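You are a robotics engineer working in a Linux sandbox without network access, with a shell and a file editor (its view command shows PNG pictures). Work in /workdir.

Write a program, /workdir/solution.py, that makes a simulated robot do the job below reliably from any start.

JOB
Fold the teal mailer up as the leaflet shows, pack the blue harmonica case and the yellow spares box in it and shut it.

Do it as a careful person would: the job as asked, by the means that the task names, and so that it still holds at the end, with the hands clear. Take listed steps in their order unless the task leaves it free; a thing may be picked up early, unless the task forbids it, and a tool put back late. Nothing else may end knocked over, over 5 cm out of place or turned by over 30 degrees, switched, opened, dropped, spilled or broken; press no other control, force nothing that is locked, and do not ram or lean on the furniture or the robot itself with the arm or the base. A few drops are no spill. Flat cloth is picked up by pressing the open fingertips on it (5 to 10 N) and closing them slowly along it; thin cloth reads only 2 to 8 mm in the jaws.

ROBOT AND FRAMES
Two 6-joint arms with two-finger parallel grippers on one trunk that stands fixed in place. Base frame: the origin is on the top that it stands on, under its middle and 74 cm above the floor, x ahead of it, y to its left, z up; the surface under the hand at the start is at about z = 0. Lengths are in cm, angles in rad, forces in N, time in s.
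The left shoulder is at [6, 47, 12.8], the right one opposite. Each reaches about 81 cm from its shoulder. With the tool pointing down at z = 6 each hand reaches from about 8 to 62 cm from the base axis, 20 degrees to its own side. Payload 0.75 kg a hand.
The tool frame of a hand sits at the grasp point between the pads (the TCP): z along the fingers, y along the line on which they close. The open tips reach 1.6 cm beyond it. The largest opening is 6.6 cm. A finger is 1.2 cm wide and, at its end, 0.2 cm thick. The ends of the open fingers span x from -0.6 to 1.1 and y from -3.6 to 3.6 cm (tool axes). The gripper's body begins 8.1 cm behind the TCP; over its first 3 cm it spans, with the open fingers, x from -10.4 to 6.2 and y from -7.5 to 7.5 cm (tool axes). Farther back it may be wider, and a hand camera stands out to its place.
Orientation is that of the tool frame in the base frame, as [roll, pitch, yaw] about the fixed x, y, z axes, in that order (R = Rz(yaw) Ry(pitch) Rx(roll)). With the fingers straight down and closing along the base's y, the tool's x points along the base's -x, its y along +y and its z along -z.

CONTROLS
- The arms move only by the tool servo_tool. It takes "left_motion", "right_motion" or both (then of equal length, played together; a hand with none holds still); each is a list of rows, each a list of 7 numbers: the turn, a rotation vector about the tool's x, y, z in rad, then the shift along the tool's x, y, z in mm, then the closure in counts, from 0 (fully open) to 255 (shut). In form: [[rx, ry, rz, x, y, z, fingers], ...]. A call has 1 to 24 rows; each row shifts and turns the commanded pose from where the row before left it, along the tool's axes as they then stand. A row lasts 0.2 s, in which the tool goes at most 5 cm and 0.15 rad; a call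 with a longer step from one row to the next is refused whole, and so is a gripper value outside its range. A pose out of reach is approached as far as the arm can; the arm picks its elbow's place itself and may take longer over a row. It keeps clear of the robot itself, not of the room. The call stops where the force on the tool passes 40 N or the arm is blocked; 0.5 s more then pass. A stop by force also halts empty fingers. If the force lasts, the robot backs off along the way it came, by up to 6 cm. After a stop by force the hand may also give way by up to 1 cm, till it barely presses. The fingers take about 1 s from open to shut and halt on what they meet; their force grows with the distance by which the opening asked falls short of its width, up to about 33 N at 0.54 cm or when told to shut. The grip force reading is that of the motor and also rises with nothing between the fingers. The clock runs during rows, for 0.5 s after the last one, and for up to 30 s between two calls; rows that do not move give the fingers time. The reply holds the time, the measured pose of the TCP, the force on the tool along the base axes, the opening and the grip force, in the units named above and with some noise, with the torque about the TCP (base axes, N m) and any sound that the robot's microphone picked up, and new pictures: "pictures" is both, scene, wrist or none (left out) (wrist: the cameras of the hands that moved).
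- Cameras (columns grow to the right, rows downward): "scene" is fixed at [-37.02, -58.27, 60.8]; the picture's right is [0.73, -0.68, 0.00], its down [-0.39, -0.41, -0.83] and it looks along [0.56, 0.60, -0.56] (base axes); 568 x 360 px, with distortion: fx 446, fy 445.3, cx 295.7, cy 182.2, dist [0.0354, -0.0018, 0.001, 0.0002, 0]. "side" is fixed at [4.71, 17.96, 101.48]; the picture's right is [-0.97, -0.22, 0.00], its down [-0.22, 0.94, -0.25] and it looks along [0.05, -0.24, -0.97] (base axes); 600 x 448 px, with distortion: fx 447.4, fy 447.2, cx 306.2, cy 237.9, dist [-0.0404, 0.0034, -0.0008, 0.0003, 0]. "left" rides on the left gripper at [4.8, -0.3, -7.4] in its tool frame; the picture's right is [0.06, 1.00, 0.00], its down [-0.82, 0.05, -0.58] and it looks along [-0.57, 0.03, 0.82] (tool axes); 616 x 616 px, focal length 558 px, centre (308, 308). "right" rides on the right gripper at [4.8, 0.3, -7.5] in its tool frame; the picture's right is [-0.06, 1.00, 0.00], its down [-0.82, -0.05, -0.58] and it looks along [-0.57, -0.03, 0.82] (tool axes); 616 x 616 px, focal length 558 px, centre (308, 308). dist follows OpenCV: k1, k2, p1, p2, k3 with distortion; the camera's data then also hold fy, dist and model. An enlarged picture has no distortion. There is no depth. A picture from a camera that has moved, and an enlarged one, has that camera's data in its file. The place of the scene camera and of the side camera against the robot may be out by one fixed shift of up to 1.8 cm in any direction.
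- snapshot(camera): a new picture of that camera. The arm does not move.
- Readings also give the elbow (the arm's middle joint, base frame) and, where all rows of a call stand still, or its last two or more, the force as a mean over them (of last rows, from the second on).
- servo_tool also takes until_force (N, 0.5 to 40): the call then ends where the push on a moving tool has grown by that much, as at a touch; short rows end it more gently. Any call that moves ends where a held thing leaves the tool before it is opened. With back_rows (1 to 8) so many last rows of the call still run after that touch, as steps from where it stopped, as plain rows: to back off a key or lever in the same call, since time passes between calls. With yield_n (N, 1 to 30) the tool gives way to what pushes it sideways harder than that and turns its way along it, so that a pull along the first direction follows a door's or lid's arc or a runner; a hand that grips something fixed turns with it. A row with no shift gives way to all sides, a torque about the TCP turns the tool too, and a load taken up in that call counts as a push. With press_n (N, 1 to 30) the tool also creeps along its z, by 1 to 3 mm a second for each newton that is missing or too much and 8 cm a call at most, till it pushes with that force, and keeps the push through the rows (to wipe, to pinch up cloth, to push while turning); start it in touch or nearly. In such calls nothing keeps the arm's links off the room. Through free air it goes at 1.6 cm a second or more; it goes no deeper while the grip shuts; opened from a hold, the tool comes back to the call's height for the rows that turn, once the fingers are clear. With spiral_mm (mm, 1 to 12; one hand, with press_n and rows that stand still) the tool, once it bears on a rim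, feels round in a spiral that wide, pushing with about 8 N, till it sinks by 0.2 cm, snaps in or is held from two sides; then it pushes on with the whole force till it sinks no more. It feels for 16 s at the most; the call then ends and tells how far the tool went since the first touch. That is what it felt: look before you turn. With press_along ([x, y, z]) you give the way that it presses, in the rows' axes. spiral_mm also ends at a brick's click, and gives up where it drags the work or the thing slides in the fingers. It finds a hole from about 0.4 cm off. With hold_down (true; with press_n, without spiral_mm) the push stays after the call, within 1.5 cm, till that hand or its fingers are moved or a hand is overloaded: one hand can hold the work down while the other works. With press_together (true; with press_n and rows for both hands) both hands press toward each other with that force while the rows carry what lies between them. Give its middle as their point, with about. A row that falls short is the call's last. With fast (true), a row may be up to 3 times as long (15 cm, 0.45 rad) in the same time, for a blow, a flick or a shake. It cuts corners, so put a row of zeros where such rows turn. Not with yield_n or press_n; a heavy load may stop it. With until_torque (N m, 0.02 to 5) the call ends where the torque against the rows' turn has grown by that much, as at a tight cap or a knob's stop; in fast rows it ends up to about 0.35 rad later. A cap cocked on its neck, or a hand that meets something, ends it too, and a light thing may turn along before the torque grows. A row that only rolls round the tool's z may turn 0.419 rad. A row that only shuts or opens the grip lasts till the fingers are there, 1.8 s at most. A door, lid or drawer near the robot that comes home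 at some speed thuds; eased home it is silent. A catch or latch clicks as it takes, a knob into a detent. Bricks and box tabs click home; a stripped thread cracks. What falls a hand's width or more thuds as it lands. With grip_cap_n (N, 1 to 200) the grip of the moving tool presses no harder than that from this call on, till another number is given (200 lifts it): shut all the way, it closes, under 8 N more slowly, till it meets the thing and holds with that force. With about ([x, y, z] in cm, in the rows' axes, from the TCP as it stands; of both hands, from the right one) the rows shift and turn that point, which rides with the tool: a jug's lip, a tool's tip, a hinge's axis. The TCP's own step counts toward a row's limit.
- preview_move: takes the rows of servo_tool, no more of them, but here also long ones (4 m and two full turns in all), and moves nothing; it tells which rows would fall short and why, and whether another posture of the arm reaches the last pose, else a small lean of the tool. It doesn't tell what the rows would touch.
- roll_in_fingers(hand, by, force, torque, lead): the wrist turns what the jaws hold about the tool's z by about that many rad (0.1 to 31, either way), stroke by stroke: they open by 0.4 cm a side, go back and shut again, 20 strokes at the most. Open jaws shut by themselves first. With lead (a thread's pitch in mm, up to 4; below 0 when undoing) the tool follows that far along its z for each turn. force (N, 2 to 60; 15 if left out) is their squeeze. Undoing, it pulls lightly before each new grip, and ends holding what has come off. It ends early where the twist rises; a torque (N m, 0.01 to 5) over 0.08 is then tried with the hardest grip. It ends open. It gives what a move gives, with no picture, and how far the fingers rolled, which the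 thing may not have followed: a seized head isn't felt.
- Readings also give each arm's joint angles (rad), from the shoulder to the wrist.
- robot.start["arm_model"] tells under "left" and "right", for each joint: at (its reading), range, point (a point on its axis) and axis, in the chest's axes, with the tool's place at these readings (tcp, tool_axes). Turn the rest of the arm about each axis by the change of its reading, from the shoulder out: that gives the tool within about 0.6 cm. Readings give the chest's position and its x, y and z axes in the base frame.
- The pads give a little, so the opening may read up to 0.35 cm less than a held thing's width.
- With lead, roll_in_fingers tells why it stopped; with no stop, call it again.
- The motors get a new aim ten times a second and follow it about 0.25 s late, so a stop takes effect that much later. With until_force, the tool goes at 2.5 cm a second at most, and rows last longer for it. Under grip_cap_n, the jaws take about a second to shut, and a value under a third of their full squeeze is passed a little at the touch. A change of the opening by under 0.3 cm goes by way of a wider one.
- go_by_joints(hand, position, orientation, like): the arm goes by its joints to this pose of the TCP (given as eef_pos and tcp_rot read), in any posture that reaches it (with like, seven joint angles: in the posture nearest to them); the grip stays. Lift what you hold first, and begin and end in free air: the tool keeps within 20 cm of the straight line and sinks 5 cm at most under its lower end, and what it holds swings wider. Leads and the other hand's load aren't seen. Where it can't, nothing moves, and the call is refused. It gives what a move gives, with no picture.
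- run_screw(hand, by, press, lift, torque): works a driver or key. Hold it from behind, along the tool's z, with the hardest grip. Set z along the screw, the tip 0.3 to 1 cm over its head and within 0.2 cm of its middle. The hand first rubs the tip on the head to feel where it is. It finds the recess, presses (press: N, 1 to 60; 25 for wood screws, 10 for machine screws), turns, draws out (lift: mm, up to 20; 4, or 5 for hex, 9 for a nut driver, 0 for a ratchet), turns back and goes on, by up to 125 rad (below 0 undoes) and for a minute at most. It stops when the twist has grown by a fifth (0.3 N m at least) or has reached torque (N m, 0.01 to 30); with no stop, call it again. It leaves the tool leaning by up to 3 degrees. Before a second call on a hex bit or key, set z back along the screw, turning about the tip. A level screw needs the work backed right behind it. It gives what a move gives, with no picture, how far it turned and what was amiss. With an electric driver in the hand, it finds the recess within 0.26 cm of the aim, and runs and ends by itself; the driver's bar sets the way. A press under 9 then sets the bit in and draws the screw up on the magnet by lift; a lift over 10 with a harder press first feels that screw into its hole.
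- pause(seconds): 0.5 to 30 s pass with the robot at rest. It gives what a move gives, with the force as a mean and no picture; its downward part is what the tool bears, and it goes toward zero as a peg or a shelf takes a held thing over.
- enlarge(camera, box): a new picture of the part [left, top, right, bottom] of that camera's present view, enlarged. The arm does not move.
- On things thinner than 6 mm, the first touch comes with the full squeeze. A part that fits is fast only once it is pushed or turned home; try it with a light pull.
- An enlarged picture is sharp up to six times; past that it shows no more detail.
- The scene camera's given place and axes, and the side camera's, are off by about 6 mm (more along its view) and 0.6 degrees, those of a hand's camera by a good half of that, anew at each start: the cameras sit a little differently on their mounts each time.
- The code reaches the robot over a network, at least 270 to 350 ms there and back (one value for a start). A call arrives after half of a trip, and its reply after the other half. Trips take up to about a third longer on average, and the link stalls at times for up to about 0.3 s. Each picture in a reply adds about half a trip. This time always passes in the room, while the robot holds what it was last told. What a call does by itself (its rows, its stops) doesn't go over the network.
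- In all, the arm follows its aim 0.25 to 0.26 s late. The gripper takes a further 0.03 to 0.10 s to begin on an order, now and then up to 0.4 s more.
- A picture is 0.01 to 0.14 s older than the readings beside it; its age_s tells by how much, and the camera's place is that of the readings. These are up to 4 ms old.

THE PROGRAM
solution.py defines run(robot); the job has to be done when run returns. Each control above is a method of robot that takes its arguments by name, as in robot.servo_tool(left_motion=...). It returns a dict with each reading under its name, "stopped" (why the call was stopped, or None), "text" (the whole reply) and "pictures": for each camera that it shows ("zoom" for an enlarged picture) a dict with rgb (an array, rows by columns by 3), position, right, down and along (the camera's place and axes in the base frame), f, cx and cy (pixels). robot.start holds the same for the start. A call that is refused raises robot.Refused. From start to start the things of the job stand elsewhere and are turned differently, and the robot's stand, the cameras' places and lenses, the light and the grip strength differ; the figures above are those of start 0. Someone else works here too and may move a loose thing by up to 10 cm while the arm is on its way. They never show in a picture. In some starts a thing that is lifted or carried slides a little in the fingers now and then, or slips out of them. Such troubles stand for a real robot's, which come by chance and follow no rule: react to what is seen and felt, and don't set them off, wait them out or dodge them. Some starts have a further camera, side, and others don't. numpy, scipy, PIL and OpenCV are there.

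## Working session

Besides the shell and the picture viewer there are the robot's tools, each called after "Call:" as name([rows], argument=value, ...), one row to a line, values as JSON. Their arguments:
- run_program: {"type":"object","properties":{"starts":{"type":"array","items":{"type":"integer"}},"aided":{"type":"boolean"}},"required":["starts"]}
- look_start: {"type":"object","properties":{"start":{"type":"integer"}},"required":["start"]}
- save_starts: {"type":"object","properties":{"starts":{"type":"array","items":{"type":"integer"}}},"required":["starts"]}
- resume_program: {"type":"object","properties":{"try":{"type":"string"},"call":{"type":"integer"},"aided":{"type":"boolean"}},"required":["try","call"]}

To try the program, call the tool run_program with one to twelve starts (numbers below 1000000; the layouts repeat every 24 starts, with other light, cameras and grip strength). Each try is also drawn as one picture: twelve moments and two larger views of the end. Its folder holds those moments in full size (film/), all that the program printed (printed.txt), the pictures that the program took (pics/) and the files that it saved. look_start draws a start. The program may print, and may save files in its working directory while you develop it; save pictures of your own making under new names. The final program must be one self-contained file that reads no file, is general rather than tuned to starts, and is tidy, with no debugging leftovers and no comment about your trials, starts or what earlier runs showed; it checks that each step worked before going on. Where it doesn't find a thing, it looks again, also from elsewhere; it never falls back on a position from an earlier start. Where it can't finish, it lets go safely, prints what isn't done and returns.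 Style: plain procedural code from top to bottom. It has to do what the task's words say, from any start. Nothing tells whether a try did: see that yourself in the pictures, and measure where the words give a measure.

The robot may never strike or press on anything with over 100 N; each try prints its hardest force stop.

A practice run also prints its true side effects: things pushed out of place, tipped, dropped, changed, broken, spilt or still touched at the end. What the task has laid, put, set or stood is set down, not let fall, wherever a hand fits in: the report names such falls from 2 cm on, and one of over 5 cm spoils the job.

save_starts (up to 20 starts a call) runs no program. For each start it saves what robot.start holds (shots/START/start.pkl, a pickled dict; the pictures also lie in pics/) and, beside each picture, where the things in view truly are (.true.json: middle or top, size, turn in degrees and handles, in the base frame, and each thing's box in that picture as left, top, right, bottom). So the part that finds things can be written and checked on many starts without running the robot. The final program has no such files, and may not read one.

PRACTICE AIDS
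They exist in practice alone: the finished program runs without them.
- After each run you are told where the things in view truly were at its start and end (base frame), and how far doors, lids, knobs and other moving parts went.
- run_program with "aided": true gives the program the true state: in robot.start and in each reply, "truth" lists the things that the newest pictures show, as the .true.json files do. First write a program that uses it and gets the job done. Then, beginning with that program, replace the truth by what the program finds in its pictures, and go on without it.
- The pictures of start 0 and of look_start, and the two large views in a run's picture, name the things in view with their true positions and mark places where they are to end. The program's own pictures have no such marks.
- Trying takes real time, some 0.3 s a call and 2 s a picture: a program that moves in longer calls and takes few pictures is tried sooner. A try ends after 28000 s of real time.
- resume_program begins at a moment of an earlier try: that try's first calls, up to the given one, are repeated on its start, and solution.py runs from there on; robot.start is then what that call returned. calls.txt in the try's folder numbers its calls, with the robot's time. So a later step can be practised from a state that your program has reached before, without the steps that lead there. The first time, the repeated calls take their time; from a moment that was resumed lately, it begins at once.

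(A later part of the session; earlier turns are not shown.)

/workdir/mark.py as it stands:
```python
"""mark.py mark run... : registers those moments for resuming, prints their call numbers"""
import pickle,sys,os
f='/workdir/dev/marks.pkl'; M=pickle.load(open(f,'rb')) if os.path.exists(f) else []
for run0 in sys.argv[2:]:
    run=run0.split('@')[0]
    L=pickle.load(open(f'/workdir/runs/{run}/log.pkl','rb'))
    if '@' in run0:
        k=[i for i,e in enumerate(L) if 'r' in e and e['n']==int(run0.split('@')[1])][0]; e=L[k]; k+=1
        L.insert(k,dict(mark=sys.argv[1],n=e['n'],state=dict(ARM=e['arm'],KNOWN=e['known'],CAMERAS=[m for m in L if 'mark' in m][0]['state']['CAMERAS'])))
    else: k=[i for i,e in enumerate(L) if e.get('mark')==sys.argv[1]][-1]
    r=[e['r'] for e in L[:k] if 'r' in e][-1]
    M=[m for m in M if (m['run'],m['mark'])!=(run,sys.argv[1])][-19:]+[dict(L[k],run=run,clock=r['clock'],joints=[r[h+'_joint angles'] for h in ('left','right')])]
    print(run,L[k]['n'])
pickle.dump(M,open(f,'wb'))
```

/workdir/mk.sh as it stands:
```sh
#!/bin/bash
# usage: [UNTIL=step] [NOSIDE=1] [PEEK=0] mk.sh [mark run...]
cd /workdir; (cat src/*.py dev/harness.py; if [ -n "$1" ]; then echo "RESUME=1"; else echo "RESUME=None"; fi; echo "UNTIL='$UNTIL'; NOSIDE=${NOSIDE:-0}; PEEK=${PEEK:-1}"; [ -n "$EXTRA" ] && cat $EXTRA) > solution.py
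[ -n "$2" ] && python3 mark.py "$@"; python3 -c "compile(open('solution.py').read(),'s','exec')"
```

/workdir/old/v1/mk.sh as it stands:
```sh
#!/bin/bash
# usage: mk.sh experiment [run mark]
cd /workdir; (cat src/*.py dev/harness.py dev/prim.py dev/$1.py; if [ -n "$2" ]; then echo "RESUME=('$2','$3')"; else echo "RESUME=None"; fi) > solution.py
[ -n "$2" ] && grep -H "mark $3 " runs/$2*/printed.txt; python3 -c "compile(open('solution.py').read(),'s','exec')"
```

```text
truly, at the start (base frame, cm): teal mailer middle [9.4, -19.7, 0.2], turned -115.0 degrees; blue harmonica case middle [13.3, 24.4, 1.8], turned -1.0 degrees; teal mailer inside top [9.8, -19.9, 0.3], turned -115.0 degrees; yellow spares box middle [13.1, 17.2, 1.3], turned -1.0 degrees; teal mailer left inner wall middle [18.8, 0.1, 0.2], turned to 0.0 degrees (shut 90.0, open 0.0); teal mailer left wall top middle [17.1, -3.5, 0.2], turned to 0.0 degrees (shut 90.0, open 0.0); teal mailer tuck flap middle [34.0, -31.3, 0.2], turned to -0.0 degrees (shut 90.0, open 0.0); teal mailer left back ear middle [23.0, -12.3, 0.2], turned to 0.0 degrees (shut 90.0, open 0.0); teal mailer left outer wall middle [15.4, -7.1, 0.2], turned to -0.0 degrees (shut 90.0, open 0.0); teal mailer left lid wing middle [31.1, -16.8, 0.2], turned to 0.0 degrees (shut 90.0, open 0.0); teal mailer lid middle [26.1, -27.6, 0.2], turned to -0.0 degrees (shut 90.0, open 0.0); mailer leaflet middle [55.7, -11.3, 13.3], turned -99.0 degrees; teal mailer left front ear middle [6.5, -4.5, 0.2], turned to -0.0 degrees (shut 90.0, open 0.0); teal mailer back wall middle [17.8, -23.7, 0.2], turned to -0.0 degrees (shut 90.0, open 0.0); teal mailer right lid wing middle [21.0, -38.4, 0.2], turned to 0.0 degrees (shut 90.0, open 0.0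); goods tray middle [13.2, 20.8, 0.6], turned -91.0 degrees
truly, at the end (base frame, cm): teal mailer middle [24.4, -2.2, 0.2], turned -90.0 degrees; blue harmonica case middle [23.2, -2.1, 1.7], turned 89.0 degrees; teal mailer inside top [24.8, -2.2, 0.3], turned -90.0 degrees; yellow spares box middle [27.9, -2.3, 1.2], turned 90.0 degrees; teal mailer left wall top middle [24.4, 7.8, 7.5], turned to 86.3 degrees (shut 90.0, open 0.0); teal mailer left outer wall middle [24.4, 8.2, 3.8], turned to 89.6 degrees (shut 90.0, open 0.0); teal mailer left lid wing middle [24.8, 7.1, 4.5], turned to 89.2 degrees (shut 90.0, open 0.0); teal mailer left back ear middle [27.6, 7.8, 3.7], turned to 89.5 degrees (shut 90.0, open 0.0); teal mailer left inner wall middle [24.4, 7.5, 3.9], turned to 93.1 degrees (shut 90.0, open 0.0); teal mailer left front ear middle [21.2, 7.8, 3.7], turned to 89.5 degrees (shut 90.0, open 0.0); trackball ball middle [29.1, -53.0, 3.1], turned 64.0 degrees; goods tray middle [13.2, 20.8, 0.6], turned -91.0 degrees; red patch lead middle [41.2, 24.2, 0.3]; teal mailer lid middle [24.7, -2.2, 7.2], turned to 93.5 degrees (shut 90.0, open 0.0); small white dish middle [29.1, -53.0, 1.0], turned -116.0 degrees; teal mailer back wall middle [30.1, -2.2, 3.8], turned to 88.9 degrees (shut 90.0, open 0.0)
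truly, parts that move: teal mailer left inner wall turns from 90 (shut) to 0 (open) degrees: 0 at the start, 0 to 110.2 on the way, 93.1 at the end; teal mailer left wall top turns from 90 (shut) to 0 (open) degrees: 0 at the start, 0 to 98 on the way, 86.3 at the end; teal mailer tuck flap turns from 90 (shut) to 0 (open) degrees: -0 at the start, -0 to 110.4 on the way, 86 at the end; teal mailer left back ear turns from 90 (shut) to 0 (open) degrees: 0 at the start, -44.5 to 145.4 on the way, 89.5 at the end; teal mailer left outer wall turns from 90 (shut) to 0 (open) degrees: -0 at the start, -0.1 to 90.3 on the way, 89.6 at the end; teal mailer left lid wing turns from 90 (shut) to 0 (open) degrees: 0 at the start, -11.6 to 105.3 on the way, 89.2 at the end; teal mailer lid turns from 90 (shut) to 0 (open) degrees: -0 at the start, -1.6 to 93.6 on the way, 93.5 at the end; teal mailer left front ear turns from 90 (shut) to 0 (open) degrees: -0 at the start, -26.7 to 144.3 on the way, 89.5 at the end
The mailer is folded, packed and shut.

start 137: the program ran to its end; ended at 979 s after 532 calls; force stops 0; side effects: none; picture: runs/065_start137/film.png
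truly, at the start (base frame, cm): teal mailer middle [10.1, -19.8, 0.2], turned -74.0 degrees; blue harmonica case middle [10.7, 24.2, 1.8], turned 2.0 degrees; teal mailer inside top [10.5, -19.7, 0.3], turned -74.0 degrees; yellow spares box middle [11.0, 17.0, 1.3], turned 2.0 degrees; teal mailer left lid wing middle [24.6, -3.4, 0.2], turned to 0.0 degrees (shut 90.0, open 0.0); teal mailer left back ear middle [15.6, -5.3, 0.2], turned to 0.0 degrees (shut 90.0, open 0.0); teal mailer tuck flap middle [36.4, -12.4, 0.2], turned to -0.0 degrees (shut 90.0, open 0.0); teal mailer lid middle [27.9, -14.8, 0.2], turned to -0.0 degrees (shut 90.0, open 0.0); teal mailer back wall middle [19.1, -17.3, 0.2], turned to -0.0 degrees (shut 90.0, open 0.0); mailer leaflet middle [54.6, -7.2, 13.3], turned -78.0 degrees; trackball ball middle [27.6, -53.3, 3.1], turned 66.0 degrees; teal mailer right lid wing middle [31.1, -26.3, 0.2], turned to 0.0 degrees (shut 90.0, open 0.0); teal mailer left outer wall middle [6.4, -6.3, 0.2], turned to -0.0 degrees (shut 90.0, open 0.0); teal mailer left wall top middle [5.3, -2.5, 0.2], turned to 0.0 degrees (shut 90.0, open 0.0); teal mailer right back ear middle [22.4, -29.4, 0.2], turned to 0.0 degrees (shut 90.0, open 0.0); teal mailer left inner wall middle [4.2, 1.3, 0.2], turned to 0.0 degrees (shut 90.0, open 0.0)
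truly, at the end (base frame, cm): teal mailer middle [24.0, -2.6, 0.2], turned -91.0 degrees; blue harmonica case middle [22.7, -2.6, 1.7], turned 86.0 degrees; teal mailer inside top [24.4, -2.6, 0.3], turned -91.0 degrees; yellow spares box middle [27.6, -2.7, 1.2], turned 89.0 degrees; teal mailer left wall top middle [24.3, 7.4, 7.5], turned to 85.7 degrees (shut 90.0, open 0.0); teal mailer left outer wall middle [24.3, 7.7, 3.8], turned to 89.6 degrees (shut 90.0, open 0.0); teal mailer left lid wing middle [24.5, 6.6, 4.5], turned to 89.2 degrees (shut 90.0, open 0.0); teal mailer left back ear middle [27.3, 7.3, 3.6], turned to 89.5 degrees (shut 90.0, open 0.0); teal mailer left inner wall middle [24.2, 7.0, 3.9], turned to 93.7 degrees (shut 90.0, open 0.0); teal mailer left front ear middle [21.1, 7.4, 3.7], turned to 89.5 degrees (shut 90.0, open 0.0); trackball ball middle [27.6, -53.3, 3.1], turned 66.0 degrees; red patch lead middle [41.2, 24.2, 0.3]; goods tray middle [10.9, 20.6, 0.6], turned -88.0 degrees; small white dish middle [27.6, -53.3, 1.0], turned -114.0 degrees; teal mailer lid middle [24.1, -2.6, 7.2], turned to 91.9 degrees (shut 90.0, open 0.0); teal mailer back wall middle [29.6, -2.8, 3.8], turned to 90.5 degrees (shut 90.0, open 0.0)
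truly, parts that move: teal mailer left lid wing turns from 90 (shut) to 0 (open) degrees: 0 at the start, -9.7 to 106.2 on the way, 89.2 at the end; teal mailer left back ear turns from 90 (shut) to 0 (open) degrees: 0 at the start, -45.6 to 146.3 on the way, 89.5 at the end; teal mailer tuck flap turns from 90 (shut) to 0 (open) degrees: -0 at the start, -0 to 110.9 on the way, 87.7 at the end; teal mailer lid turns from 90 (shut) to 0 (open) degrees: -0 at the start, -1.5 to 92.9 on the way, 91.9 at the end; teal mailer back wall turns from 90 (shut) to 0 (open) degrees: -0 at the start, -0 to 150.9 on the way, 90.5 at the end; teal mailer right lid wing turns from 90 (shut) to 0 (open) degrees: 0 at the start, -0.4 to 107.2 on the way, 89.2 at the end; teal mailer left outer wall turns from 90 (shut) to 0 (open) degrees: -0 at the start, -0.1 to 90.3 on the way, 89.6 at the end; teal mailer left wall top turns from 90 (shut) to 0 (open) degrees: 0 at the start, 0 to 98.8 on the way, 85.7 at the end
The mailer is folded, packed and shut.

start 138: the program ran to its end; ended at 1007 s after 552 calls; force stops 0; side effects: none; picture: runs/065_start138/film.png
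truly, at the start (base frame, cm): teal mailer middle [11.7, -17.0, 0.2], turned -68.0 degrees; blue harmonica case middle [16.6, 15.4, 1.8], turned 172.0 degrees; teal mailer inside top [12.1, -16.8, 0.3], turned -68.0 degrees; yellow spares box middle [17.6, 22.5, 1.3], turned 172.0 degrees; teal mailer left lid wing middle [24.3, 1.0, 0.2], turned to 0.0 degrees (shut 90.0, open 0.0); teal mailer tuck flap middle [37.0, -6.8, 0.2], turned to -0.0 degrees (shut 90.0, open 0.0); red patch lead middle [41.2, 24.2, 0.3]; teal mailer lid middle [28.8, -10.1, 0.2], turned to -0.0 degrees (shut 90.0, open 0.0); mailer leaflet middle [55.6, -9.8, 13.3], turned -94.0 degrees; goods tray middle [17.1, 19.0, 0.6], turned 82.0 degrees; teal mailer left back ear middle [15.5, -1.9, 0.2], turned to 0.0 degrees (shut 90.0, open 0.0); red plug middle [50.9, 21.8, 0.6], turned -90.0 degrees; red plug middle [50.9, 26.4, 0.6], turned -90.0 degrees; teal mailer right back ear middle [24.9, -25.1, 0.2], turned to 0.0 degrees (shut 90.0, open 0.0); teal mailer back wall middle [20.4, -13.5, 0.2], turned to -0.0 degrees (shut 90.0, open 0.0); teal mailer right lid wing middle [33.2, -21.1, 0.2], turned to 0.0 degrees (shut 90.0, open 0.0)
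truly, at the end (base frame, cm): teal mailer middle [24.7, -2.7, 0.2], turned -90.0 degrees; blue harmonica case middle [23.6, -2.7, 1.7], turned -90.0 degrees; teal mailer inside top [25.1, -2.7, 0.3], turned -90.0 degrees; yellow spares box middle [28.3, -2.4, 1.2], turned -90.0 degrees; teal mailer left wall top middle [24.7, 7.4, 7.5], turned to 84.3 degrees (shut 90.0, open 0.0); teal mailer left outer wall middle [24.7, 7.7, 3.8], turned to 89.6 degrees (shut 90.0, open 0.0); teal mailer left lid wing middle [25.0, 6.6, 4.5], turned to 89.2 degrees (shut 90.0, open 0.0); teal mailer left back ear middle [27.8, 7.4, 3.6], turned to 89.5 degrees (shut 90.0, open 0.0); teal mailer left inner wall middle [24.7, 7.0, 3.9], turned to 95.1 degrees (shut 90.0, open 0.0); teal mailer left front ear middle [21.5, 7.4, 3.7], turned to 89.5 degrees (shut 90.0, open 0.0); goods tray middle [17.0, 19.4, 0.6], turned 84.0 degrees; red patch lead middle [41.2, 24.2, 0.3]; teal mailer lid middle [24.8, -2.7, 7.2], turned to 91.9 degrees (shut 90.0, open 0.0); trackball ball middle [43.3, -46.6, 3.1], turned 104.0 degrees; small white dish middle [43.3, -46.6, 1.0], turned -76.0 degrees; teal mailer back wall middle [30.3, -2.6, 3.8], turned to 90.6 degrees (shut 90.0, open 0.0)
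truly, parts that move: teal mailer left lid wing turns from 90 (shut) to 0 (open) degrees: 0 at the start, -9.2 to 105.5 on the way, 89.2 at the end; teal mailer tuck flap turns from 90 (shut) to 0 (open) degrees: -0 at the start, -0 to 103.9 on the way, 87.7 at the end; teal mailer lid turns from 90 (shut) to 0 (open) degrees: -0 at the start, -1.2 to 94.2 on the way, 91.9 at the end; teal mailer left back ear turns from 90 (shut) to 0 (open) degrees: 0 at the start, -43.1 to 143.1 on the way, 89.5 at the end; teal mailer right back ear turns from 90 (shut) to 0 (open) degrees: 0 at the start, -31.1 to 148.3 on the way, 89.5 at the end; teal mailer back wall turns from 90 (shut) to 0 (open) degrees: -0 at the start, -0 to 149.2 on the way, 90.6 at the end; teal mailer right lid wing turns from 90 (shut) to 0 (open) degrees: 0 at the start, -1.6 to 107 on the way, 89.2 at the end; teal mailer right inner wall turns from 90 (shut) to 0 (open) degrees: 0 at the start, 0 to 108.1 on the way, 94.1 at the end
The mailer is folded, packed and shut.

start 139: the program ran to its end; ended at 921 s after 524 calls; force stops 0; side effects: none; picture: runs/065_start139/film.png
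truly, at the start (base frame, cm): teal mailer middle [11.0, -16.4, 0.2], turned -84.0 degrees; blue harmonica case middle [8.4, 33.5, 1.8], turned 5.0 degrees; teal mailer inside top [11.4, -16.4, 0.3], turned -84.0 degrees; yellow spares box middle [9.0, 26.3, 1.3], turned 5.0 degrees; red patch lead middle [41.2, 24.2, 0.3]; red t-shirt middle [39.7, 43.3, 4.8], its own corners (two of the hem, then the upper outer ends) [[39.0, 52.7, 0.7], [41.7, 42.3, 0.6], [26.8, 51.3, 1.6], [45.7, 50.2, 0.5]], the middle of its top edge [36.5, 32.2, 0.8], 12% lying open; teal mailer left lid wing middle [28.1, -2.8, 0.2], turned to 0.0 degrees (shut 90.0, open 0.0); teal mailer tuck flap middle [38.1, -13.7, 0.2], turned to -0.0 degrees (shut 90.0, open 0.0); white tub middle [37.5, 42.5, 4.3], turned -90.0 degrees; teal mailer lid middle [29.3, -14.6, 0.2], turned to -0.0 degrees (shut 90.0, open 0.0); red plug middle [50.9, 26.4, 0.6], turned -90.0 degrees; red plug middle [50.9, 21.8, 0.6], turned -90.0 degrees; teal mailer left back ear middle [18.9, -3.1, 0.2], turned to 0.0 degrees (shut 90.0, open 0.0); mailer leaflet middle [55.2, -18.7, 13.3], turned -89.0 degrees; teal mailer back wall middle [20.3, -15.5, 0.2], turned to -0.0 degrees (shut 90.0, open 0.0); teal mailer right lid wing middle [30.5, -26.5, 0.2], turned to 0.0 degrees (shut 90.0, open 0.0)
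truly, at the end (base frame, cm): teal mailer middle [24.8, -2.3, 0.2], turned -89.0 degrees; blue harmonica case middle [23.3, -2.4, 1.7], turned -90.0 degrees; teal mailer inside top [25.2, -2.3, 0.3], turned -89.0 degrees; yellow spares box middle [28.4, -1.9, 1.2], turned 91.0 degrees; teal mailer left wall top middle [24.5, 7.7, 7.5], turned to 84.2 degrees (shut 90.0, open 0.0); teal mailer left outer wall middle [24.5, 8.1, 3.8], turned to 89.6 degrees (shut 90.0, open 0.0); teal mailer left lid wing middle [25.0, 7.0, 4.5], turned to 89.2 degrees (shut 90.0, open 0.0); teal mailer left back ear middle [27.7, 7.8, 3.7], turned to 89.5 degrees (shut 90.0, open 0.0); teal mailer left inner wall middle [24.5, 7.3, 3.9], turned to 95.2 degrees (shut 90.0, open 0.0); teal mailer left front ear middle [21.4, 7.6, 3.7], turned to 89.5 degrees (shut 90.0, open 0.0); trackball ball middle [29.6, -53.7, 3.1], turned 76.0 degrees; red patch lead middle [41.2, 24.2, 0.3]; teal mailer lid middle [25.1, -2.3, 7.2], turned to 93.4 degrees (shut 90.0, open 0.0); small white dish middle [29.6, -53.7, 1.0], turned -104.0 degrees; teal mailer back wall middle [30.5, -2.1, 3.8], turned to 89.0 degrees (shut 90.0, open 0.0); teal mailer right wall top middle [25.0, -12.3, 7.5], turned to 84.5 degrees (shut 90.0, open 0.0)
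truly, parts that move: teal mailer left lid wing turns from 90 (shut) to 0 (open) degrees: 0 at the start, -10.4 to 106.6 on the way, 89.2 at the end; teal mailer tuck flap turns from 90 (shut) to 0 (open) degrees: -0 at the start, -0 to 103.6 on the way, 86.1 at the end; teal mailer lid turns from 90 (shut) to 0 (open) degrees: -0 at the start, -1 to 95.1 on the way, 93.4 at the end; teal mailer left back ear turns from 90 (shut) to 0 (open) degrees: 0 at the start, -42.7 to 143.7 on the way, 89.5 at the end; teal mailer back wall turns from 90 (shut) to 0 (open) degrees: -0 at the start, -0 to 149.1 on the way, 89 at the end; teal mailer right lid wing turns from 90 (shut) to 0 (open) degrees: 0 at the start, -1.3 to 106.6 on the way, 89.2 at the end; teal mailer left inner wall turns from 90 (shut) to 0 (open) degrees: 0 at the start, 0 to 109.1 on the way, 95.2 at the end; teal mailer right back ear turns from 90 (shut) to 0 (open) degrees: 0 at the start, -30.3 to 148 on the way, 89.5 at the end
The mailer is folded, packed and shut.

start 140: the program ran to its end; ended at 405 s after 238 calls; force stops 0; side effects: none; picture: runs/065_start140/film.png
truly, at the start (base frame, cm): teal mailer middle [5.5, -19.9, 0.2], turned -76.0 degrees; blue harmonica case middle [4.7, 17.6, 1.8], turned -180.0 degrees; teal mailer inside top [5.9, -19.8, 0.3], turned -76.0 degrees; yellow spares box middle [4.6, 24.8, 1.3], turned -180.0 degrees; red t-shirt middle [34.7, 43.3, 4.8], its own corners (two of the hem, then the upper outer ends) [[33.9, 52.7, 0.7], [36.7, 42.3, 0.6], [21.8, 51.3, 1.6], [40.7, 50.3, 0.5]], the middle of its top edge [31.5, 32.2, 0.8], 12% lying open; white tub middle [32.5, 42.5, 4.3], turned -90.0 degrees; red plug middle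 [45.9, 26.4, 0.6], turned -90.0 degrees; red patch lead middle [36.2, 24.2, 0.3]; trackball ball middle [22.6, -56.3, 3.1], turned 62.0 degrees; blue patch lead middle [36.2, -55.1, 0.3]; red plug middle [45.9, 21.9, 0.6], turned -90.0 degrees; blue plug middle [45.9, -52.8, 0.6], turned -90.0 degrees; small white dish middle [22.6, -56.3, 1.0], turned -118.0 degrees; blue plug middle [45.9, -57.3, 0.6], turned -90.0 degrees; green t-shirt middle [31.9, -73.9, 5.0], its own corners (two of the hem, then the upper outer ends) [[27.6, -83.7, 0.6], [29.5, -80.5, 0.5], [35.9, -83.5, 3.4], [34.5, -83.5, 0.8]], the middle of its top edge [34.1, -68.0, 8.3], 13% lying open; white tub middle [32.5, -73.5, 4.3], turned -90.0 degrees
truly, at the end (base frame, cm): teal mailer middle [26.5, -18.7, 0.2], turned -86.0 degrees; blue harmonica case middle [4.7, 17.6, 1.8], turned -180.0 degrees; teal mailer inside top [26.9, -18.7, 0.3], turned -86.0 degrees; yellow spares box middle [4.6, 24.8, 1.3], turned -180.0 degrees; teal mailer right lid wing middle [34.7, -30.2, 12.8], turned to 0.1 degrees (shut 90.0, open 0.0); teal mailer right back ear middle [34.1, -30.7, 3.5], turned to -15.7 degrees (shut 90.0, open 0.0); teal mailer tuck flap middle [35.3, -18.2, 21.5], turned to -1.1 degrees (shut 90.0, open 0.0); teal mailer right wall top middle [27.6, -36.7, 0.2], turned to -0.7 degrees (shut 90.0, open 0.0); teal mailer right inner wall middle [27.9, -40.6, 0.2], turned to 0.7 degrees (shut 90.0, open 0.0); teal mailer right outer wall middle [27.3, -32.7, 0.2], turned to 0.1 degrees (shut 90.0, open 0.0); teal mailer lid middle [34.0, -18.3, 12.8], turned to -0.2 degrees (shut 90.0, open 0.0); red patch lead middle [36.2, 24.2, 0.3]; teal mailer right front ear middle [18.1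, -31.8, 0.2], turned to -0.0 degrees (shut 90.0, open 0.0); teal mailer back wall middle [32.6, -18.3, 3.8], turned to 81.7 degrees (shut 90.0, open 0.0); teal mailer left inner wall middle [25.0, 3.1, 0.2], turned to -0.1 degrees (shut 90.0, open 0.0); trackball ball middle [22.6, -56.3, 3.1], turned 62.0 degrees
truly, parts that move: teal mailer left lid wing turns from 90 (shut) to 0 (open) degrees: 0 at the start, 0 to 0.2 on the way, 0.2 at the end; teal mailer right lid wing turns from 90 (shut) to 0 (open) degrees: 0 at the start, 0 to 0.2 on the way, 0.1 at the end; teal mailer right back ear turns from 90 (shut) to 0 (open) degrees: 0 at the start, -35.6 to 0.2 on the way, -15.7 at the end; teal mailer right inner wall turns from 90 (shut) to 0 (open) degrees: 0 at the start, 0 to 0.9 on the way, 0.7 at the end; teal mailer right wall top turns from 90 (shut) to 0 (open) degrees: 0 at the start, -0.8 to 2 on the way, -0.7 at the end; teal mailer right outer wall turns from 90 (shut) to 0 (open) degrees: -0 at the start, -2.3 to 0.1 on the way, 0.1 at the end; teal mailer lid turns from 90 (shut) to 0 (open) degrees: -0 at the start, -0.7 to 0.2 on the way, -0.2 at the end; teal mailer back wall turns from 90 (shut) to 0 (open) degrees: -0 at the start, -0 to 150.4 on the way, 81.7 at the end
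Stopped: the front wall does not stay up. Not done: raise the front wall, build the left wall, build the right wall, pack the goods, crease the lid's flaps, lead the wings in, shut the lid, take the hands away

start 141: the program ran to its end; ended at 918 s after 505 calls; force stops 0; side effects: none; picture: runs/065_start141/film.png
truly, at the start (base frame, cm): teal mailer middle [11.9, -18.1, 0.2], turned -79.0 degrees; blue harmonica case middle [8.6, 22.3, 1.8], turned 177.0 degrees; teal mailer inside top [12.3, -18.0, 0.3], turned -79.0 degrees; yellow spares box middle [9.0, 29.5, 1.3], turned 177.0 degrees; teal mailer tuck flap middle [38.6, -12.9, 0.2], turned to -0.0 degrees (shut 90.0, open 0.0); teal mailer right lid wing middle [32.3, -26.3, 0.2], turned to 0.0 degrees (shut 90.0, open 0.0); teal mailer lid middle [30.0, -14.6, 0.2], turned to -0.0 degrees (shut 90.0, open 0.0); mailer leaflet middle [56.0, -9.8, 13.3], turned -77.0 degrees; teal mailer left lid wing middle [27.7, -2.9, 0.2], turned to 0.0 degrees (shut 90.0, open 0.0); teal mailer back wall middle [21.1, -16.3, 0.2], turned to -0.0 degrees (shut 90.0, open 0.0); teal mailer right back ear middle [23.3, -28.6, 0.2], turned to 0.0 degrees (shut 90.0, open 0.0); red patch lead middle [41.2, 24.2, 0.3]; teal mailer left back ear middle [18.5, -4.1, 0.2], turned to 0.0 degrees (shut 90.0, open 0.0); red plug middle [50.9, 21.8, 0.6], turned -90.0 degrees; red plug middle [50.9, 26.4, 0.6], turned -90.0 degrees; teal mailer right outer wall middle [14.6, -31.9, 0.2], turned to -0.0 degrees (shut 90.0, open 0.0)
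truly, at the end (base frame, cm): teal mailer middle [24.7, -2.8, 0.2], turned -91.0 degrees; blue harmonica case middle [23.5, -2.8, 1.7], turned -91.0 degrees; teal mailer inside top [25.1, -2.8, 0.3], turned -91.0 degrees; yellow spares box middle [28.2, -2.7, 1.2], turned 89.0 degrees; teal mailer left wall top middle [24.9, 7.3, 7.5], turned to 86.4 degrees (shut 90.0, open 0.0); teal mailer left outer wall middle [24.9, 7.6, 3.8], turned to 89.6 degrees (shut 90.0, open 0.0); teal mailer left lid wing middle [25.1, 6.5, 4.5], turned to 89.2 degrees (shut 90.0, open 0.0); teal mailer left inner wall middle [24.9, 6.9, 3.9], turned to 93.0 degrees (shut 90.0, open 0.0); teal mailer left back ear middle [28.0, 7.2, 3.6], turned to 89.5 degrees (shut 90.0, open 0.0); teal mailer left front ear middle [21.7, 7.3, 3.7], turned to 89.5 degrees (shut 90.0, open 0.0); red patch lead middle [41.2, 24.2, 0.3]; trackball ball middle [24.1, -55.3, 3.1], turned 109.0 degrees; teal mailer lid middle [24.8, -2.8, 7.2], turned to 91.8 degrees (shut 90.0, open 0.0); small white dish middle [24.1, -55.3, 1.0], turned -71.0 degrees; goods tray middle [8.8, 25.9, 0.6], turned 87.0 degrees; teal mailer right wall top middle [24.5, -12.8, 7.5], turned to 84.8 degrees (shut 90.0, open 0.0)
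truly, parts that move: teal mailer tuck flap turns from 90 (shut) to 0 (open) degrees: -0 at the start, -0 to 107 on the way, 87.8 at the end; teal mailer right lid wing turns from 90 (shut) to 0 (open) degrees: 0 at the start, -1.2 to 105.6 on the way, 89.2 at the end; teal mailer lid turns from 90 (shut) to 0 (open) degrees: -0 at the start, -1.9 to 91.8 on the way, 91.8 at the end; teal mailer left lid wing turns from 90 (shut) to 0 (open) degrees: 0 at the start, -7.7 to 107.1 on the way, 89.2 at the end; teal mailer back wall turns from 90 (shut) to 0 (open) degrees: -0 at the start, -0 to 150.5 on the way, 90.7 at the end; teal mailer right back ear turns from 90 (shut) to 0 (open) degrees: 0 at the start, -38 to 147.4 on the way, 89.5 at the end; teal mailer left back ear turns from 90 (shut) to 0 (open) degrees: 0 at the start, -44.5 to 146.6 on the way, 89.5 at the end; teal mailer right outer wall turns from 90 (shut) to 0 (open) degrees: -0 at the start, -5.6 to 90.3 on the way, 89.6 at the end
The mailer is folded, packed and shut.

start 142: the program ran to its end; ended at 995 s after 542 calls; force stops 0; side effects: none; picture: runs/065_start142/film.png
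truly, at the start (base frame, cm): teal mailer middle [2.3, -19.6, 0.2], turned -67.0 degrees; blue harmonica case middle [6.5, 27.7, 1.8], turned -61.0 degrees; teal mailer inside top [2.7, -19.5, 0.3], turned -67.0 degrees; yellow spares box middle [0.1, 24.3, 1.3], turned -61.0 degrees; blue plug middle [45.9, -52.8, 0.6], turned -90.0 degrees; blue patch lead middle [36.2, -55.1, 0.3]; teal mailer tuck flap middle [27.4, -9.0, 0.2], turned to -0.0 degrees (shut 90.0, open 0.0); blue plug middle [45.9, -57.4, 0.6], turned -90.0 degrees; teal mailer left lid wing middle [14.6, -1.5, 0.2], turned to 0.0 degrees (shut 90.0, open 0.0); trackball ball middle [22.4, -55.5, 3.1], turned 96.0 degrees; teal mailer lid middle [19.3, -12.4, 0.2], turned to -0.0 degrees (shut 90.0, open 0.0); small white dish middle [22.4, -55.5, 1.0], turned -84.0 degrees; mailer leaflet middle [50.0, -17.7, 13.3], turned -95.0 degrees; red patch lead middle [36.2, 24.2, 0.3]; green t-shirt middle [31.9, -73.9, 5.0], its own corners (two of the hem, then the upper outer ends) [[27.6, -83.7, 0.6], [29.5, -80.5, 0.5], [35.9, -83.5, 3.4], [34.4, -83.5, 0.8]], the middle of its top edge [34.0, -68.0, 8.3], 13% lying open; teal mailer left back ear middle [5.8, -4.5, 0.2], turned to 0.0 degrees (shut 90.0, open 0.0)
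truly, at the end (base frame, cm): teal mailer middle [24.9, -3.0, 0.2], turned -91.0 degrees; blue harmonica case middle [24.0, -2.7, 1.7], turned -91.0 degrees; teal mailer inside top [25.3, -3.0, 0.3], turned -91.0 degrees; yellow spares box middle [28.5, -2.8, 1.2], turned -91.0 degrees; teal mailer left wall top middle [25.1, 7.1, 7.5], turned to 84.7 degrees (shut 90.0, open 0.0); teal mailer left outer wall middle [25.1, 7.4, 3.8], turned to 89.6 degrees (shut 90.0, open 0.0); teal mailer left lid wing middle [25.6, 6.3, 4.5], turned to 89.2 degrees (shut 90.0, open 0.0); teal mailer left back ear middle [28.3, 7.0, 3.7], turned to 89.5 degrees (shut 90.0, open 0.0); teal mailer left inner wall middle [25.1, 6.7, 3.9], turned to 94.8 degrees (shut 90.0, open 0.0); teal mailer left front ear middle [22.0, 7.1, 3.6], turned to 89.5 degrees (shut 90.0, open 0.0); red patch lead middle [36.2, 24.2, 0.3]; trackball ball middle [22.4, -55.5, 3.1], turned 96.0 degrees; teal mailer lid middle [25.3, -3.0, 7.2], turned to 94.0 degrees (shut 90.0, open 0.0); red plug middle [45.9, 21.8, 0.6], turned -90.0 degrees; small white dish middle [22.4, -55.5, 1.0], turned -84.0 degrees; teal mailer back wall middle [30.7, -3.0, 3.8], turned to 88.4 degrees (shut 90.0, open 0.0)
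truly, parts that move: teal mailer tuck flap turns from 90 (shut) to 0 (open) degrees: -0 at the start, -0 to 103.4 on the way, 85.5 at the end; teal mailer left lid wing turns from 90 (shut) to 0 (open) degrees: 0 at the start, -11.3 to 108.5 on the way, 89.2 at the end; teal mailer lid turns from 90 (shut) to 0 (open) degrees: -0 at the start, -1.5 to 96.2 on the way, 94 at the end; teal mailer left back ear turns from 90 (shut) to 0 (open) degrees: 0 at the start, -43.4 to 140.6 on the way, 89.5 at the end; teal mailer right lid wing turns from 90 (shut) to 0 (open) degrees: 0 at the start, -1.1 to 106.4 on the way, 89.2 at the end; teal mailer right back ear turns from 90 (shut) to 0 (open) degrees: 0 at the start, -35 to 146.6 on the way, 89.5 at the end; teal mailer right inner wall turns from 90 (shut) to 0 (open) degrees: 0 at the start, 0 to 110.3 on the way, 95.6 at the end; teal mailer right wall top turns from 90 (shut) to 0 (open) degrees: 0 at the start, -0.9 to 93.3 on the way, 83.8 at the end
The mailer is folded, packed and shut.

start 143: the program ran to its end; ended at 1005 s after 545 calls; force stops 1, the hardest at 40 N; side effects: none; picture: runs/065_start143/film.png
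truly, at the start (base frame, cm): teal mailer middle [12.8, -19.2, 0.2], turned -128.0 degrees; blue harmonica case middle [9.5, 24.9, 1.8], turned -83.0 degrees; teal mailer inside top [13.2, -19.5, 0.3], turned -128.0 degrees; yellow spares box middle [2.3, 23.9, 1.3], turned -83.0 degrees; red patch lead middle [41.2, 24.2, 0.3]; teal mailer left inner wall middle [26.3, -1.9, 0.2], turned to 0.0 degrees (shut 90.0, open 0.0); teal mailer left wall top middle [23.9, -5.0, 0.2], turned to 0.0 degrees (shut 90.0, open 0.0); red plug middle [50.9, 21.9, 0.6], turned -90.0 degrees; teal mailer left back ear middle [27.8, -15.0, 0.2], turned to 0.0 degrees (shut 90.0, open 0.0); teal mailer left lid wing middle [34.7, -21.1, 0.2], turned to 0.0 degrees (shut 90.0, open 0.0); red plug middle [50.9, 26.4, 0.6], turned -90.0 degrees; teal mailer left outer wall middle [21.5, -8.2, 0.2], turned to -0.0 degrees (shut 90.0, open 0.0); teal mailer back wall middle [20.2, -25.0, 0.2], turned to -0.0 degrees (shut 90.0, open 0.0); teal mailer lid middle [27.4, -30.6, 0.2], turned to -0.0 degrees (shut 90.0, open 0.0); teal mailer left front ear middle [13.3, -3.7, 0.2], turned to -0.0 degrees (shut 90.0, open 0.0); mailer leaflet middle [55.9, -22.1, 13.3], turned -93.0 degrees
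truly, at the end (base frame, cm): teal mailer middle [26.5, -2.2, 0.2], turned -91.0 degrees; blue harmonica case middle [25.4, -2.2, 1.7], turned -91.0 degrees; teal mailer inside top [26.9, -2.2, 0.3], turned -91.0 degrees; yellow spares box middle [30.1, -2.2, 1.2], turned -91.0 degrees; teal mailer left wall top middle [26.7, 7.8, 7.5], turned to 88.6 degrees (shut 90.0, open 0.0); teal mailer left outer wall middle [26.7, 8.1, 3.8], turned to 89.6 degrees (shut 90.0, open 0.0); teal mailer left lid wing middle [26.8, 7.0, 4.5], turned to 89.2 degrees (shut 90.0, open 0.0); teal mailer left inner wall middle [26.6, 7.4, 3.9], turned to 90.9 degrees (shut 90.0, open 0.0); teal mailer left back ear middle [29.7, 7.7, 3.6], turned to 89.5 degrees (shut 90.0, open 0.0); teal mailer left front ear middle [23.5, 7.8, 3.7], turned to 89.5 degrees (shut 90.0, open 0.0); red patch lead middle [41.2, 24.2, 0.3]; teal mailer lid middle [26.6, -2.2, 7.2], turned to 91.4 degrees (shut 90.0, open 0.0); trackball ball middle [22.0, -54.2, 3.1], turned 54.0 degrees; small white dish middle [22.0, -54.2, 1.0], turned -126.0 degrees; teal mailer back wall middle [32.1, -2.3, 3.8], turned to 91.0 degrees (shut 90.0, open 0.0); teal mailer tuck flap middle [21.1, -2.1, 3.7], turned to 88.2 degrees (shut 90.0, open 0.0)
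truly, parts that move: teal mailer left inner wall turns from 90 (shut) to 0 (open) degrees: 0 at the start, 0 to 110.3 on the way, 90.9 at the end; teal mailer left wall top turns from 90 (shut) to 0 (open) degrees: 0 at the start, 0 to 98.2 on the way, 88.6 at the end; teal mailer left back ear turns from 90 (shut) to 0 (open) degrees: 0 at the start, -43.9 to 145.7 on the way, 89.5 at the end; teal mailer left lid wing turns from 90 (shut) to 0 (open) degrees: 0 at the start, -9.1 to 118 on the way, 89.2 at the end; teal mailer left outer wall turns from 90 (shut) to 0 (open) degrees: -0 at the start, -0.1 to 90.3 on the way, 89.6 at the end; teal mailer back wall turns from 90 (shut) to 0 (open) degrees: -0 at the start, -0 to 147.8 on the way, 91 at the end; teal mailer lid turns from 90 (shut) to 0 (open) degrees: -0 at the start, -1.6 to 92 on the way, 91.4 at the end; teal mailer left front ear turns from 90 (shut) to 0 (open) degrees: -0 at the start, -22.1 to 142.5 on the way, 89.5 at the end
The mailer is folded, packed and shut.

start 144: the program ran to its end; ended at 984 s after 508 calls; force stops 0; side effects: none; picture: runs/065_start144/film.png
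truly, at the start (base frame, cm): teal mailer middle [6.8, -19.0, 0.2], turned -77.0 degrees; blue harmonica case middle [15.1, 24.0, 1.8], turned 2.0 degrees; teal mailer inside top [7.2, -18.9, 0.3], turned -77.0 degrees; yellow spares box middle [15.4, 16.8, 1.3], turned 2.0 degrees; teal mailer left lid wing middle [22.1, -3.3, 0.2], turned to 0.0 degrees (shut 90.0, open 0.0); teal mailer tuck flap middle [33.3, -12.9, 0.2], turned to -0.0 degrees (shut 90.0, open 0.0); teal mailer lid middle [24.8, -14.9, 0.2], turned to -0.0 degrees (shut 90.0, open 0.0); red patch lead middle [41.2, 24.2, 0.3]; mailer leaflet middle [55.4, -18.1, 13.3], turned -94.0 degrees; teal mailer right lid wing middle [27.4, -26.5, 0.2], turned to 0.0 degrees (shut 90.0, open 0.0); teal mailer left back ear middle [12.9, -4.8, 0.2], turned to 0.0 degrees (shut 90.0, open 0.0); red plug middle [50.9, 21.9, 0.6], turned -90.0 degrees; goods tray middle [15.3, 20.4, 0.6], turned -88.0 degrees; trackball ball middle [29.3, -54.3, 3.1], turned 85.0 degrees; teal mailer right back ear middle [18.5, -29.2, 0.2], turned to 0.0 degrees (shut 90.0, open 0.0); red plug middle [50.9, 26.4, 0.6], turned -90.0 degrees
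truly, at the end (base frame, cm): teal mailer middle [24.5, -3.5, 0.2], turned -92.0 degrees; blue harmonica case middle [23.4, -3.6, 1.7], turned 87.0 degrees; teal mailer inside top [24.9, -3.5, 0.3], turned -92.0 degrees; yellow spares box middle [28.1, -3.3, 1.2], turned 88.0 degrees; teal mailer left wall top middle [24.9, 6.5, 7.5], turned to 84.3 degrees (shut 90.0, open 0.0); teal mailer left outer wall middle [24.9, 6.9, 3.8], turned to 89.6 degrees (shut 90.0, open 0.0); teal mailer left lid wing middle [25.1, 5.7, 4.5], turned to 89.2 degrees (shut 90.0, open 0.0); teal mailer left inner wall middle [24.9, 6.1, 3.9], turned to 95.1 degrees (shut 90.0, open 0.0); teal mailer left back ear middle [28.0, 6.4, 3.6], turned to 89.5 degrees (shut 90.0, open 0.0); teal mailer left front ear middle [21.7, 6.6, 3.7], turned to 89.5 degrees (shut 90.0, open 0.0); goods tray middle [15.3, 20.4, 0.6], turned -88.0 degrees; trackball ball middle [29.3, -54.3, 3.1], turned 85.0 degrees; red patch lead middle [41.2, 24.2, 0.3]; small white dish middle [29.3, -54.3, 1.0], turned -95.0 degrees; teal mailer lid middle [24.6, -3.5, 7.2], turned to 91.9 degrees (shut 90.0, open 0.0); teal mailer right wall top middle [24.2, -13.5, 7.5], turned to 84.9 degrees (shut 90.0, open 0.0)
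truly, parts that move: teal mailer left lid wing turns from 90 (shut) to 0 (open) degrees: 0 at the start, -12.9 to 107 on the way, 89.2 at the end; teal mailer tuck flap turns from 90 (shut) to 0 (open) degrees: -0 at the start, -0 to 109.9 on the way, 87.7 at the end; teal mailer lid turns from 90 (shut) to 0 (open) degrees: -0 at the start, -2.4 to 91.9 on the way, 91.9 at the end; teal mailer right lid wing turns from 90 (shut) to 0 (open) degrees: 0 at the start, -1.2 to 107.3 on the way, 89.2 at the end; teal mailer left back ear turns from 90 (shut) to 0 (open) degrees: 0 at the start, -41.9 to 144.2 on the way, 89.5 at the end; teal mailer right back ear turns from 90 (shut) to 0 (open) degrees: 0 at the start, -36.1 to 146.2 on the way, 89.5 at the end; teal mailer right inner wall turns from 90 (shut) to 0 (open) degrees: 0 at the start, 0 to 96.9 on the way, 94.5 at the end; teal mailer right wall top turns from 90 (shut) to 0 (open) degrees: 0 at the start, -0.8 to 97.6 on the way, 84.9 at the end
The mailer is folded, packed and shut.
```

```bash
cd /workdir; cp solution.py dev/solution_065.py; ls runs/065_start140; sed -n '95,125p' runs/065_start140/calls.txt | cut -c1-200
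```

```text
calls.txt
film
film.png
pics
printed.txt
solution.py
95 163.4 s enlarge
96 166.0 s servo_tool
97 167.1 s servo_tool
98 168.5 s servo_tool
99 170.1 s servo_tool
100 172.0 s servo_tool
101 174.9 s servo_tool
102 176.1 s servo_tool
103 178.8 s servo_tool
104 180.0 s servo_tool
105 181.2 s servo_tool
106 182.4 s servo_tool
107 185.6 s servo_tool
108 189.3 s servo_tool
109 190.9 s servo_tool
110 193.2 s servo_tool
111 196.8 s servo_tool
112 201.6 s servo_tool
113 207.3 s servo_tool
114 207.6 s enlarge
115 208.1 s snapshot
116 208.6 s snapshot
117 209.1 s enlarge
118 212.6 s servo_tool
119 214.9 s servo_tool
120 218.7 s pause
121 220.3 s servo_tool
122 224.2 s servo_tool
123 225.6 s servo_tool
124 228.2 s servo_tool
125 230.0 s servo_tool
```

View /workdir/runs/065_start140/film.png

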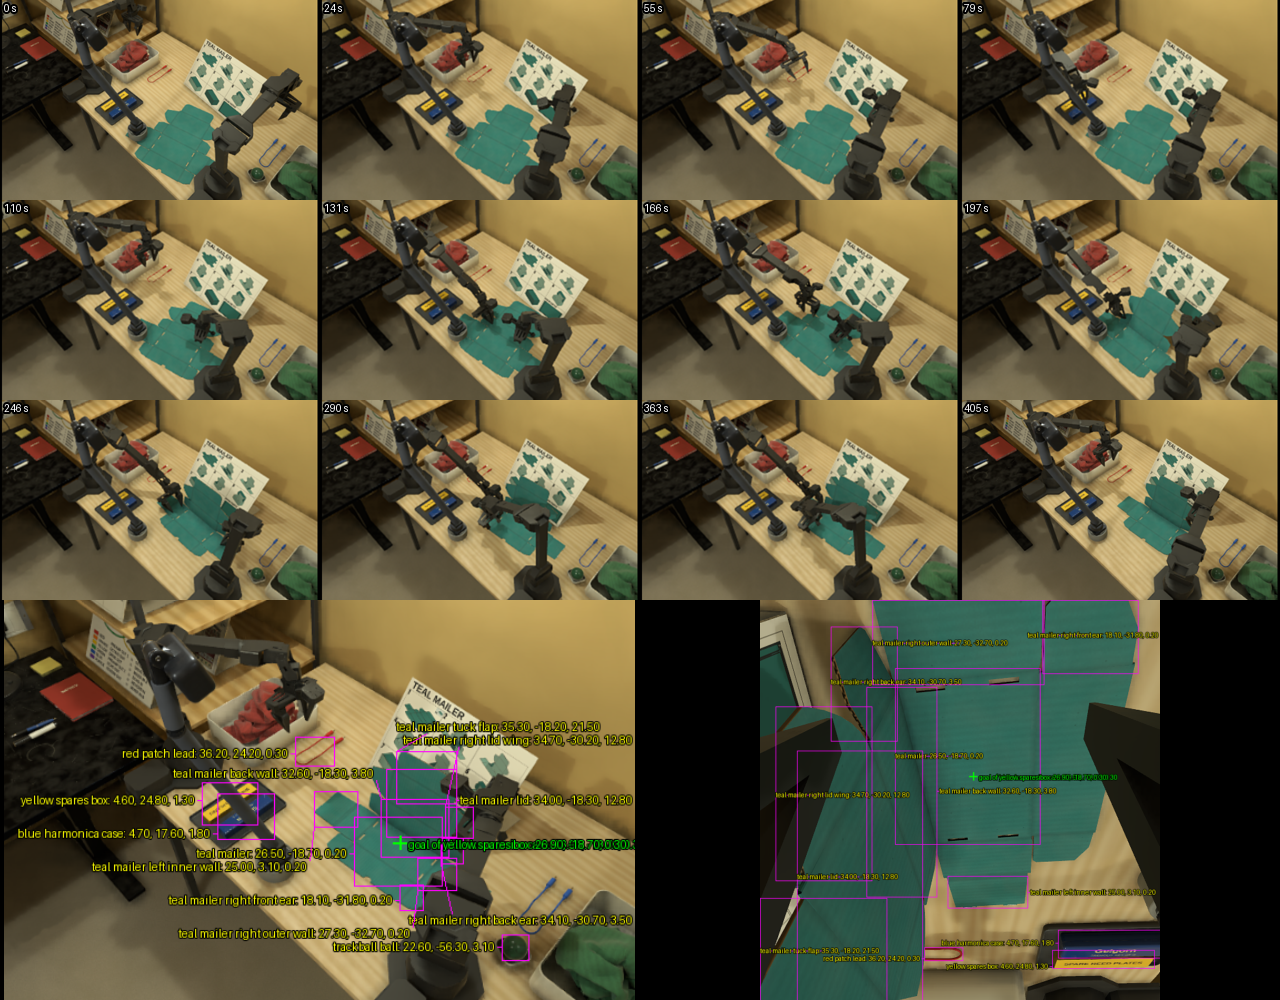

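```bash
cd /workdir; sed -n '150,200p' runs/065_start140/calls.txt | awk '{printf "%s:%s:%s ", $1,$2,substr($4,1,3)}'; PEEK=0 UNTIL=raise_front_wall ./mk.sh
```

```text
150:270.2:ser 151:271.9:ser 152:273.7:ser 153:276.2:ser 154:277.4:ser 155:277.8:enl 156:278.3:sna 157:278.8:sna 158:279.2:enl 159:282.4:ser 160:284.8:ser 161:286.2:ser 162:287.5:ser 163:290.3:ser 164:291.3:ser 165:292.7:ser 166:294.3:ser 167:296.4:ser 168:298.8:ser 169:300.2:ser 170:300.5:enl 171:301.0:sna 172:301.6:sna 173:302.1:enl 174:305.0:ser 175:307.5:ser 176:308.9:ser 177:310.1:ser 178:312.3:ser 179:313.4:ser 180:314.8:ser 181:316.6:ser 182:318.4:ser 183:321.1:ser 184:322.3:ser 185:322.6:enl 186:323.1:sna 187:323.6:sna 188:324.1:enl 189:327.3:ser 190:329.8:ser 191:331.2:ser 192:332.4:ser 193:334.6:ser 194:335.7:ser 195:337.1:ser 196:338.9:ser 197:340.8:ser 198:343.3:ser 199:345.1:ser 200:345.4:enl 
```

Call:
run_program(starts=[140], aided=true)

```text
start 140: the program ran to its end; ended at 394 s after 229 calls; force stops 0; side effects: harp mailer left side is still touched; picture: runs/066_start140/film.png
truly, at the start (base frame, cm): teal mailer middle [5.5, -19.9, 0.2], turned -76.0 degrees; blue harmonica case middle [4.7, 17.6, 1.8], turned -180.0 degrees; teal mailer inside top [5.9, -19.8, 0.3], turned -76.0 degrees; yellow spares box middle [4.6, 24.8, 1.3], turned -180.0 degrees; red t-shirt middle [34.7, 43.3, 4.8], its own corners (two of the hem, then the upper outer ends) [[33.9, 52.7, 0.7], [36.7, 42.3, 0.6], [21.8, 51.3, 1.6], [40.7, 50.3, 0.5]], the middle of its top edge [31.5, 32.2, 0.8], 12% lying open; white tub middle [32.5, 42.5, 4.3], turned -90.0 degrees; red plug middle [45.9, 26.4, 0.6], turned -90.0 degrees; red patch lead middle [36.2, 24.2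, 0.3]; trackball ball middle [22.6, -56.3, 3.1], turned 62.0 degrees; blue patch lead middle [36.2, -55.1, 0.3]; red plug middle [45.9, 21.9, 0.6], turned -90.0 degrees; blue plug middle [45.9, -52.8, 0.6], turned -90.0 degrees; small white dish middle [22.6, -56.3, 1.0], turned -118.0 degrees; blue plug middle [45.9, -57.3, 0.6], turned -90.0 degrees; green t-shirt middle [31.9, -73.9, 5.0], its own corners (two of the hem, then the upper outer ends) [[27.6, -83.7, 0.6], [29.5, -80.5, 0.5], [35.9, -83.5, 3.4], [34.5, -83.5, 0.8]], the middle of its top edge [34.1, -68.0, 8.3], 13% lying open; white tub middle [32.5, -73.5, 4.3], turned -90.0 degrees
truly, at the end (base frame, cm): teal mailer middle [27.1, -19.2, 0.2], turned -84.0 degrees; blue harmonica case middle [4.7, 17.6, 1.8], turned -180.0 degrees; teal mailer inside top [27.5, -19.2, 0.3], turned -84.0 degrees; yellow spares box middle [4.6, 24.8, 1.3], turned -180.0 degrees; teal mailer left wall top middle [25.4, -1.3, 0.1], turned to 1.1 degrees (shut 90.0, open 0.0); teal mailer left outer wall middle [25.7, -5.3, 0.1], turned to -0.1 degrees (shut 90.0, open 0.0); teal mailer left inner wall middle [25.0, 2.6, 0.2], turned to 0.0 degrees (shut 90.0, open 0.0); teal mailer left front ear middle [19.6, -7.5, 3.6], turned to -12.9 degrees (shut 90.0, open 0.0); teal mailer left back ear middle [32.5, -6.2, 3.6], turned to -9.4 degrees (shut 90.0, open 0.0); teal mailer front wall middle [21.3, -19.8, 3.8], turned to 87.4 degrees (shut 90.0, open 0.0); teal mailer left lid wing middle [33.7, -6.6, 12.7], turned to 0.1 degrees (shut 90.0, open 0.0); teal mailer back wall middle [33.3, -18.6, 3.8], turned to 80.7 degrees (shut 90.0, open 0.0); teal mailer lid middle [34.8, -18.5, 12.8], turned to -0.4 degrees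 (shut 90.0, open 0.0); teal mailer right front ear middle [22.0, -32.3, 3.6], turned to -12.9 degrees (shut 90.0, open 0.0); teal mailer right outer wall middle [28.5, -33.2, 0.2], turned to -0.0 degrees (shut 90.0, open 0.0); teal mailer tuck flap middle [36.4, -18.3, 21.4], turned to -1.1 degrees (shut 90.0, open 0.0)
truly, parts that move: teal mailer left lid wing turns from 90 (shut) to 0 (open) degrees: 0 at the start, 0 to 0.2 on the way, 0.1 at the end; teal mailer right lid wing turns from 90 (shut) to 0 (open) degrees: 0 at the start, 0 to 0.2 on the way, 0.1 at the end; teal mailer right back ear turns from 90 (shut) to 0 (open) degrees: 0 at the start, -29.2 to 0.1 on the way, -12.6 at the end; teal mailer right inner wall turns from 90 (shut) to 0 (open) degrees: 0 at the start, 0 to 0.2 on the way, 0.2 at the end; teal mailer right wall top turns from 90 (shut) to 0 (open) degrees: 0 at the start, -0.1 to 1.8 on the way, -0.1 at the end; teal mailer right outer wall turns from 90 (shut) to 0 (open) degrees: -0 at the start, -2 to -0 on the way, -0 at the end; teal mailer lid turns from 90 (shut) to 0 (open) degrees: -0 at the start, -0.7 to 0.1 on the way, -0.4 at the end; teal mailer back wall turns from 90 (shut) to 0 (open) degrees: -0 at the start, -0 to 148.8 on the way, 80.7 at the end
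```

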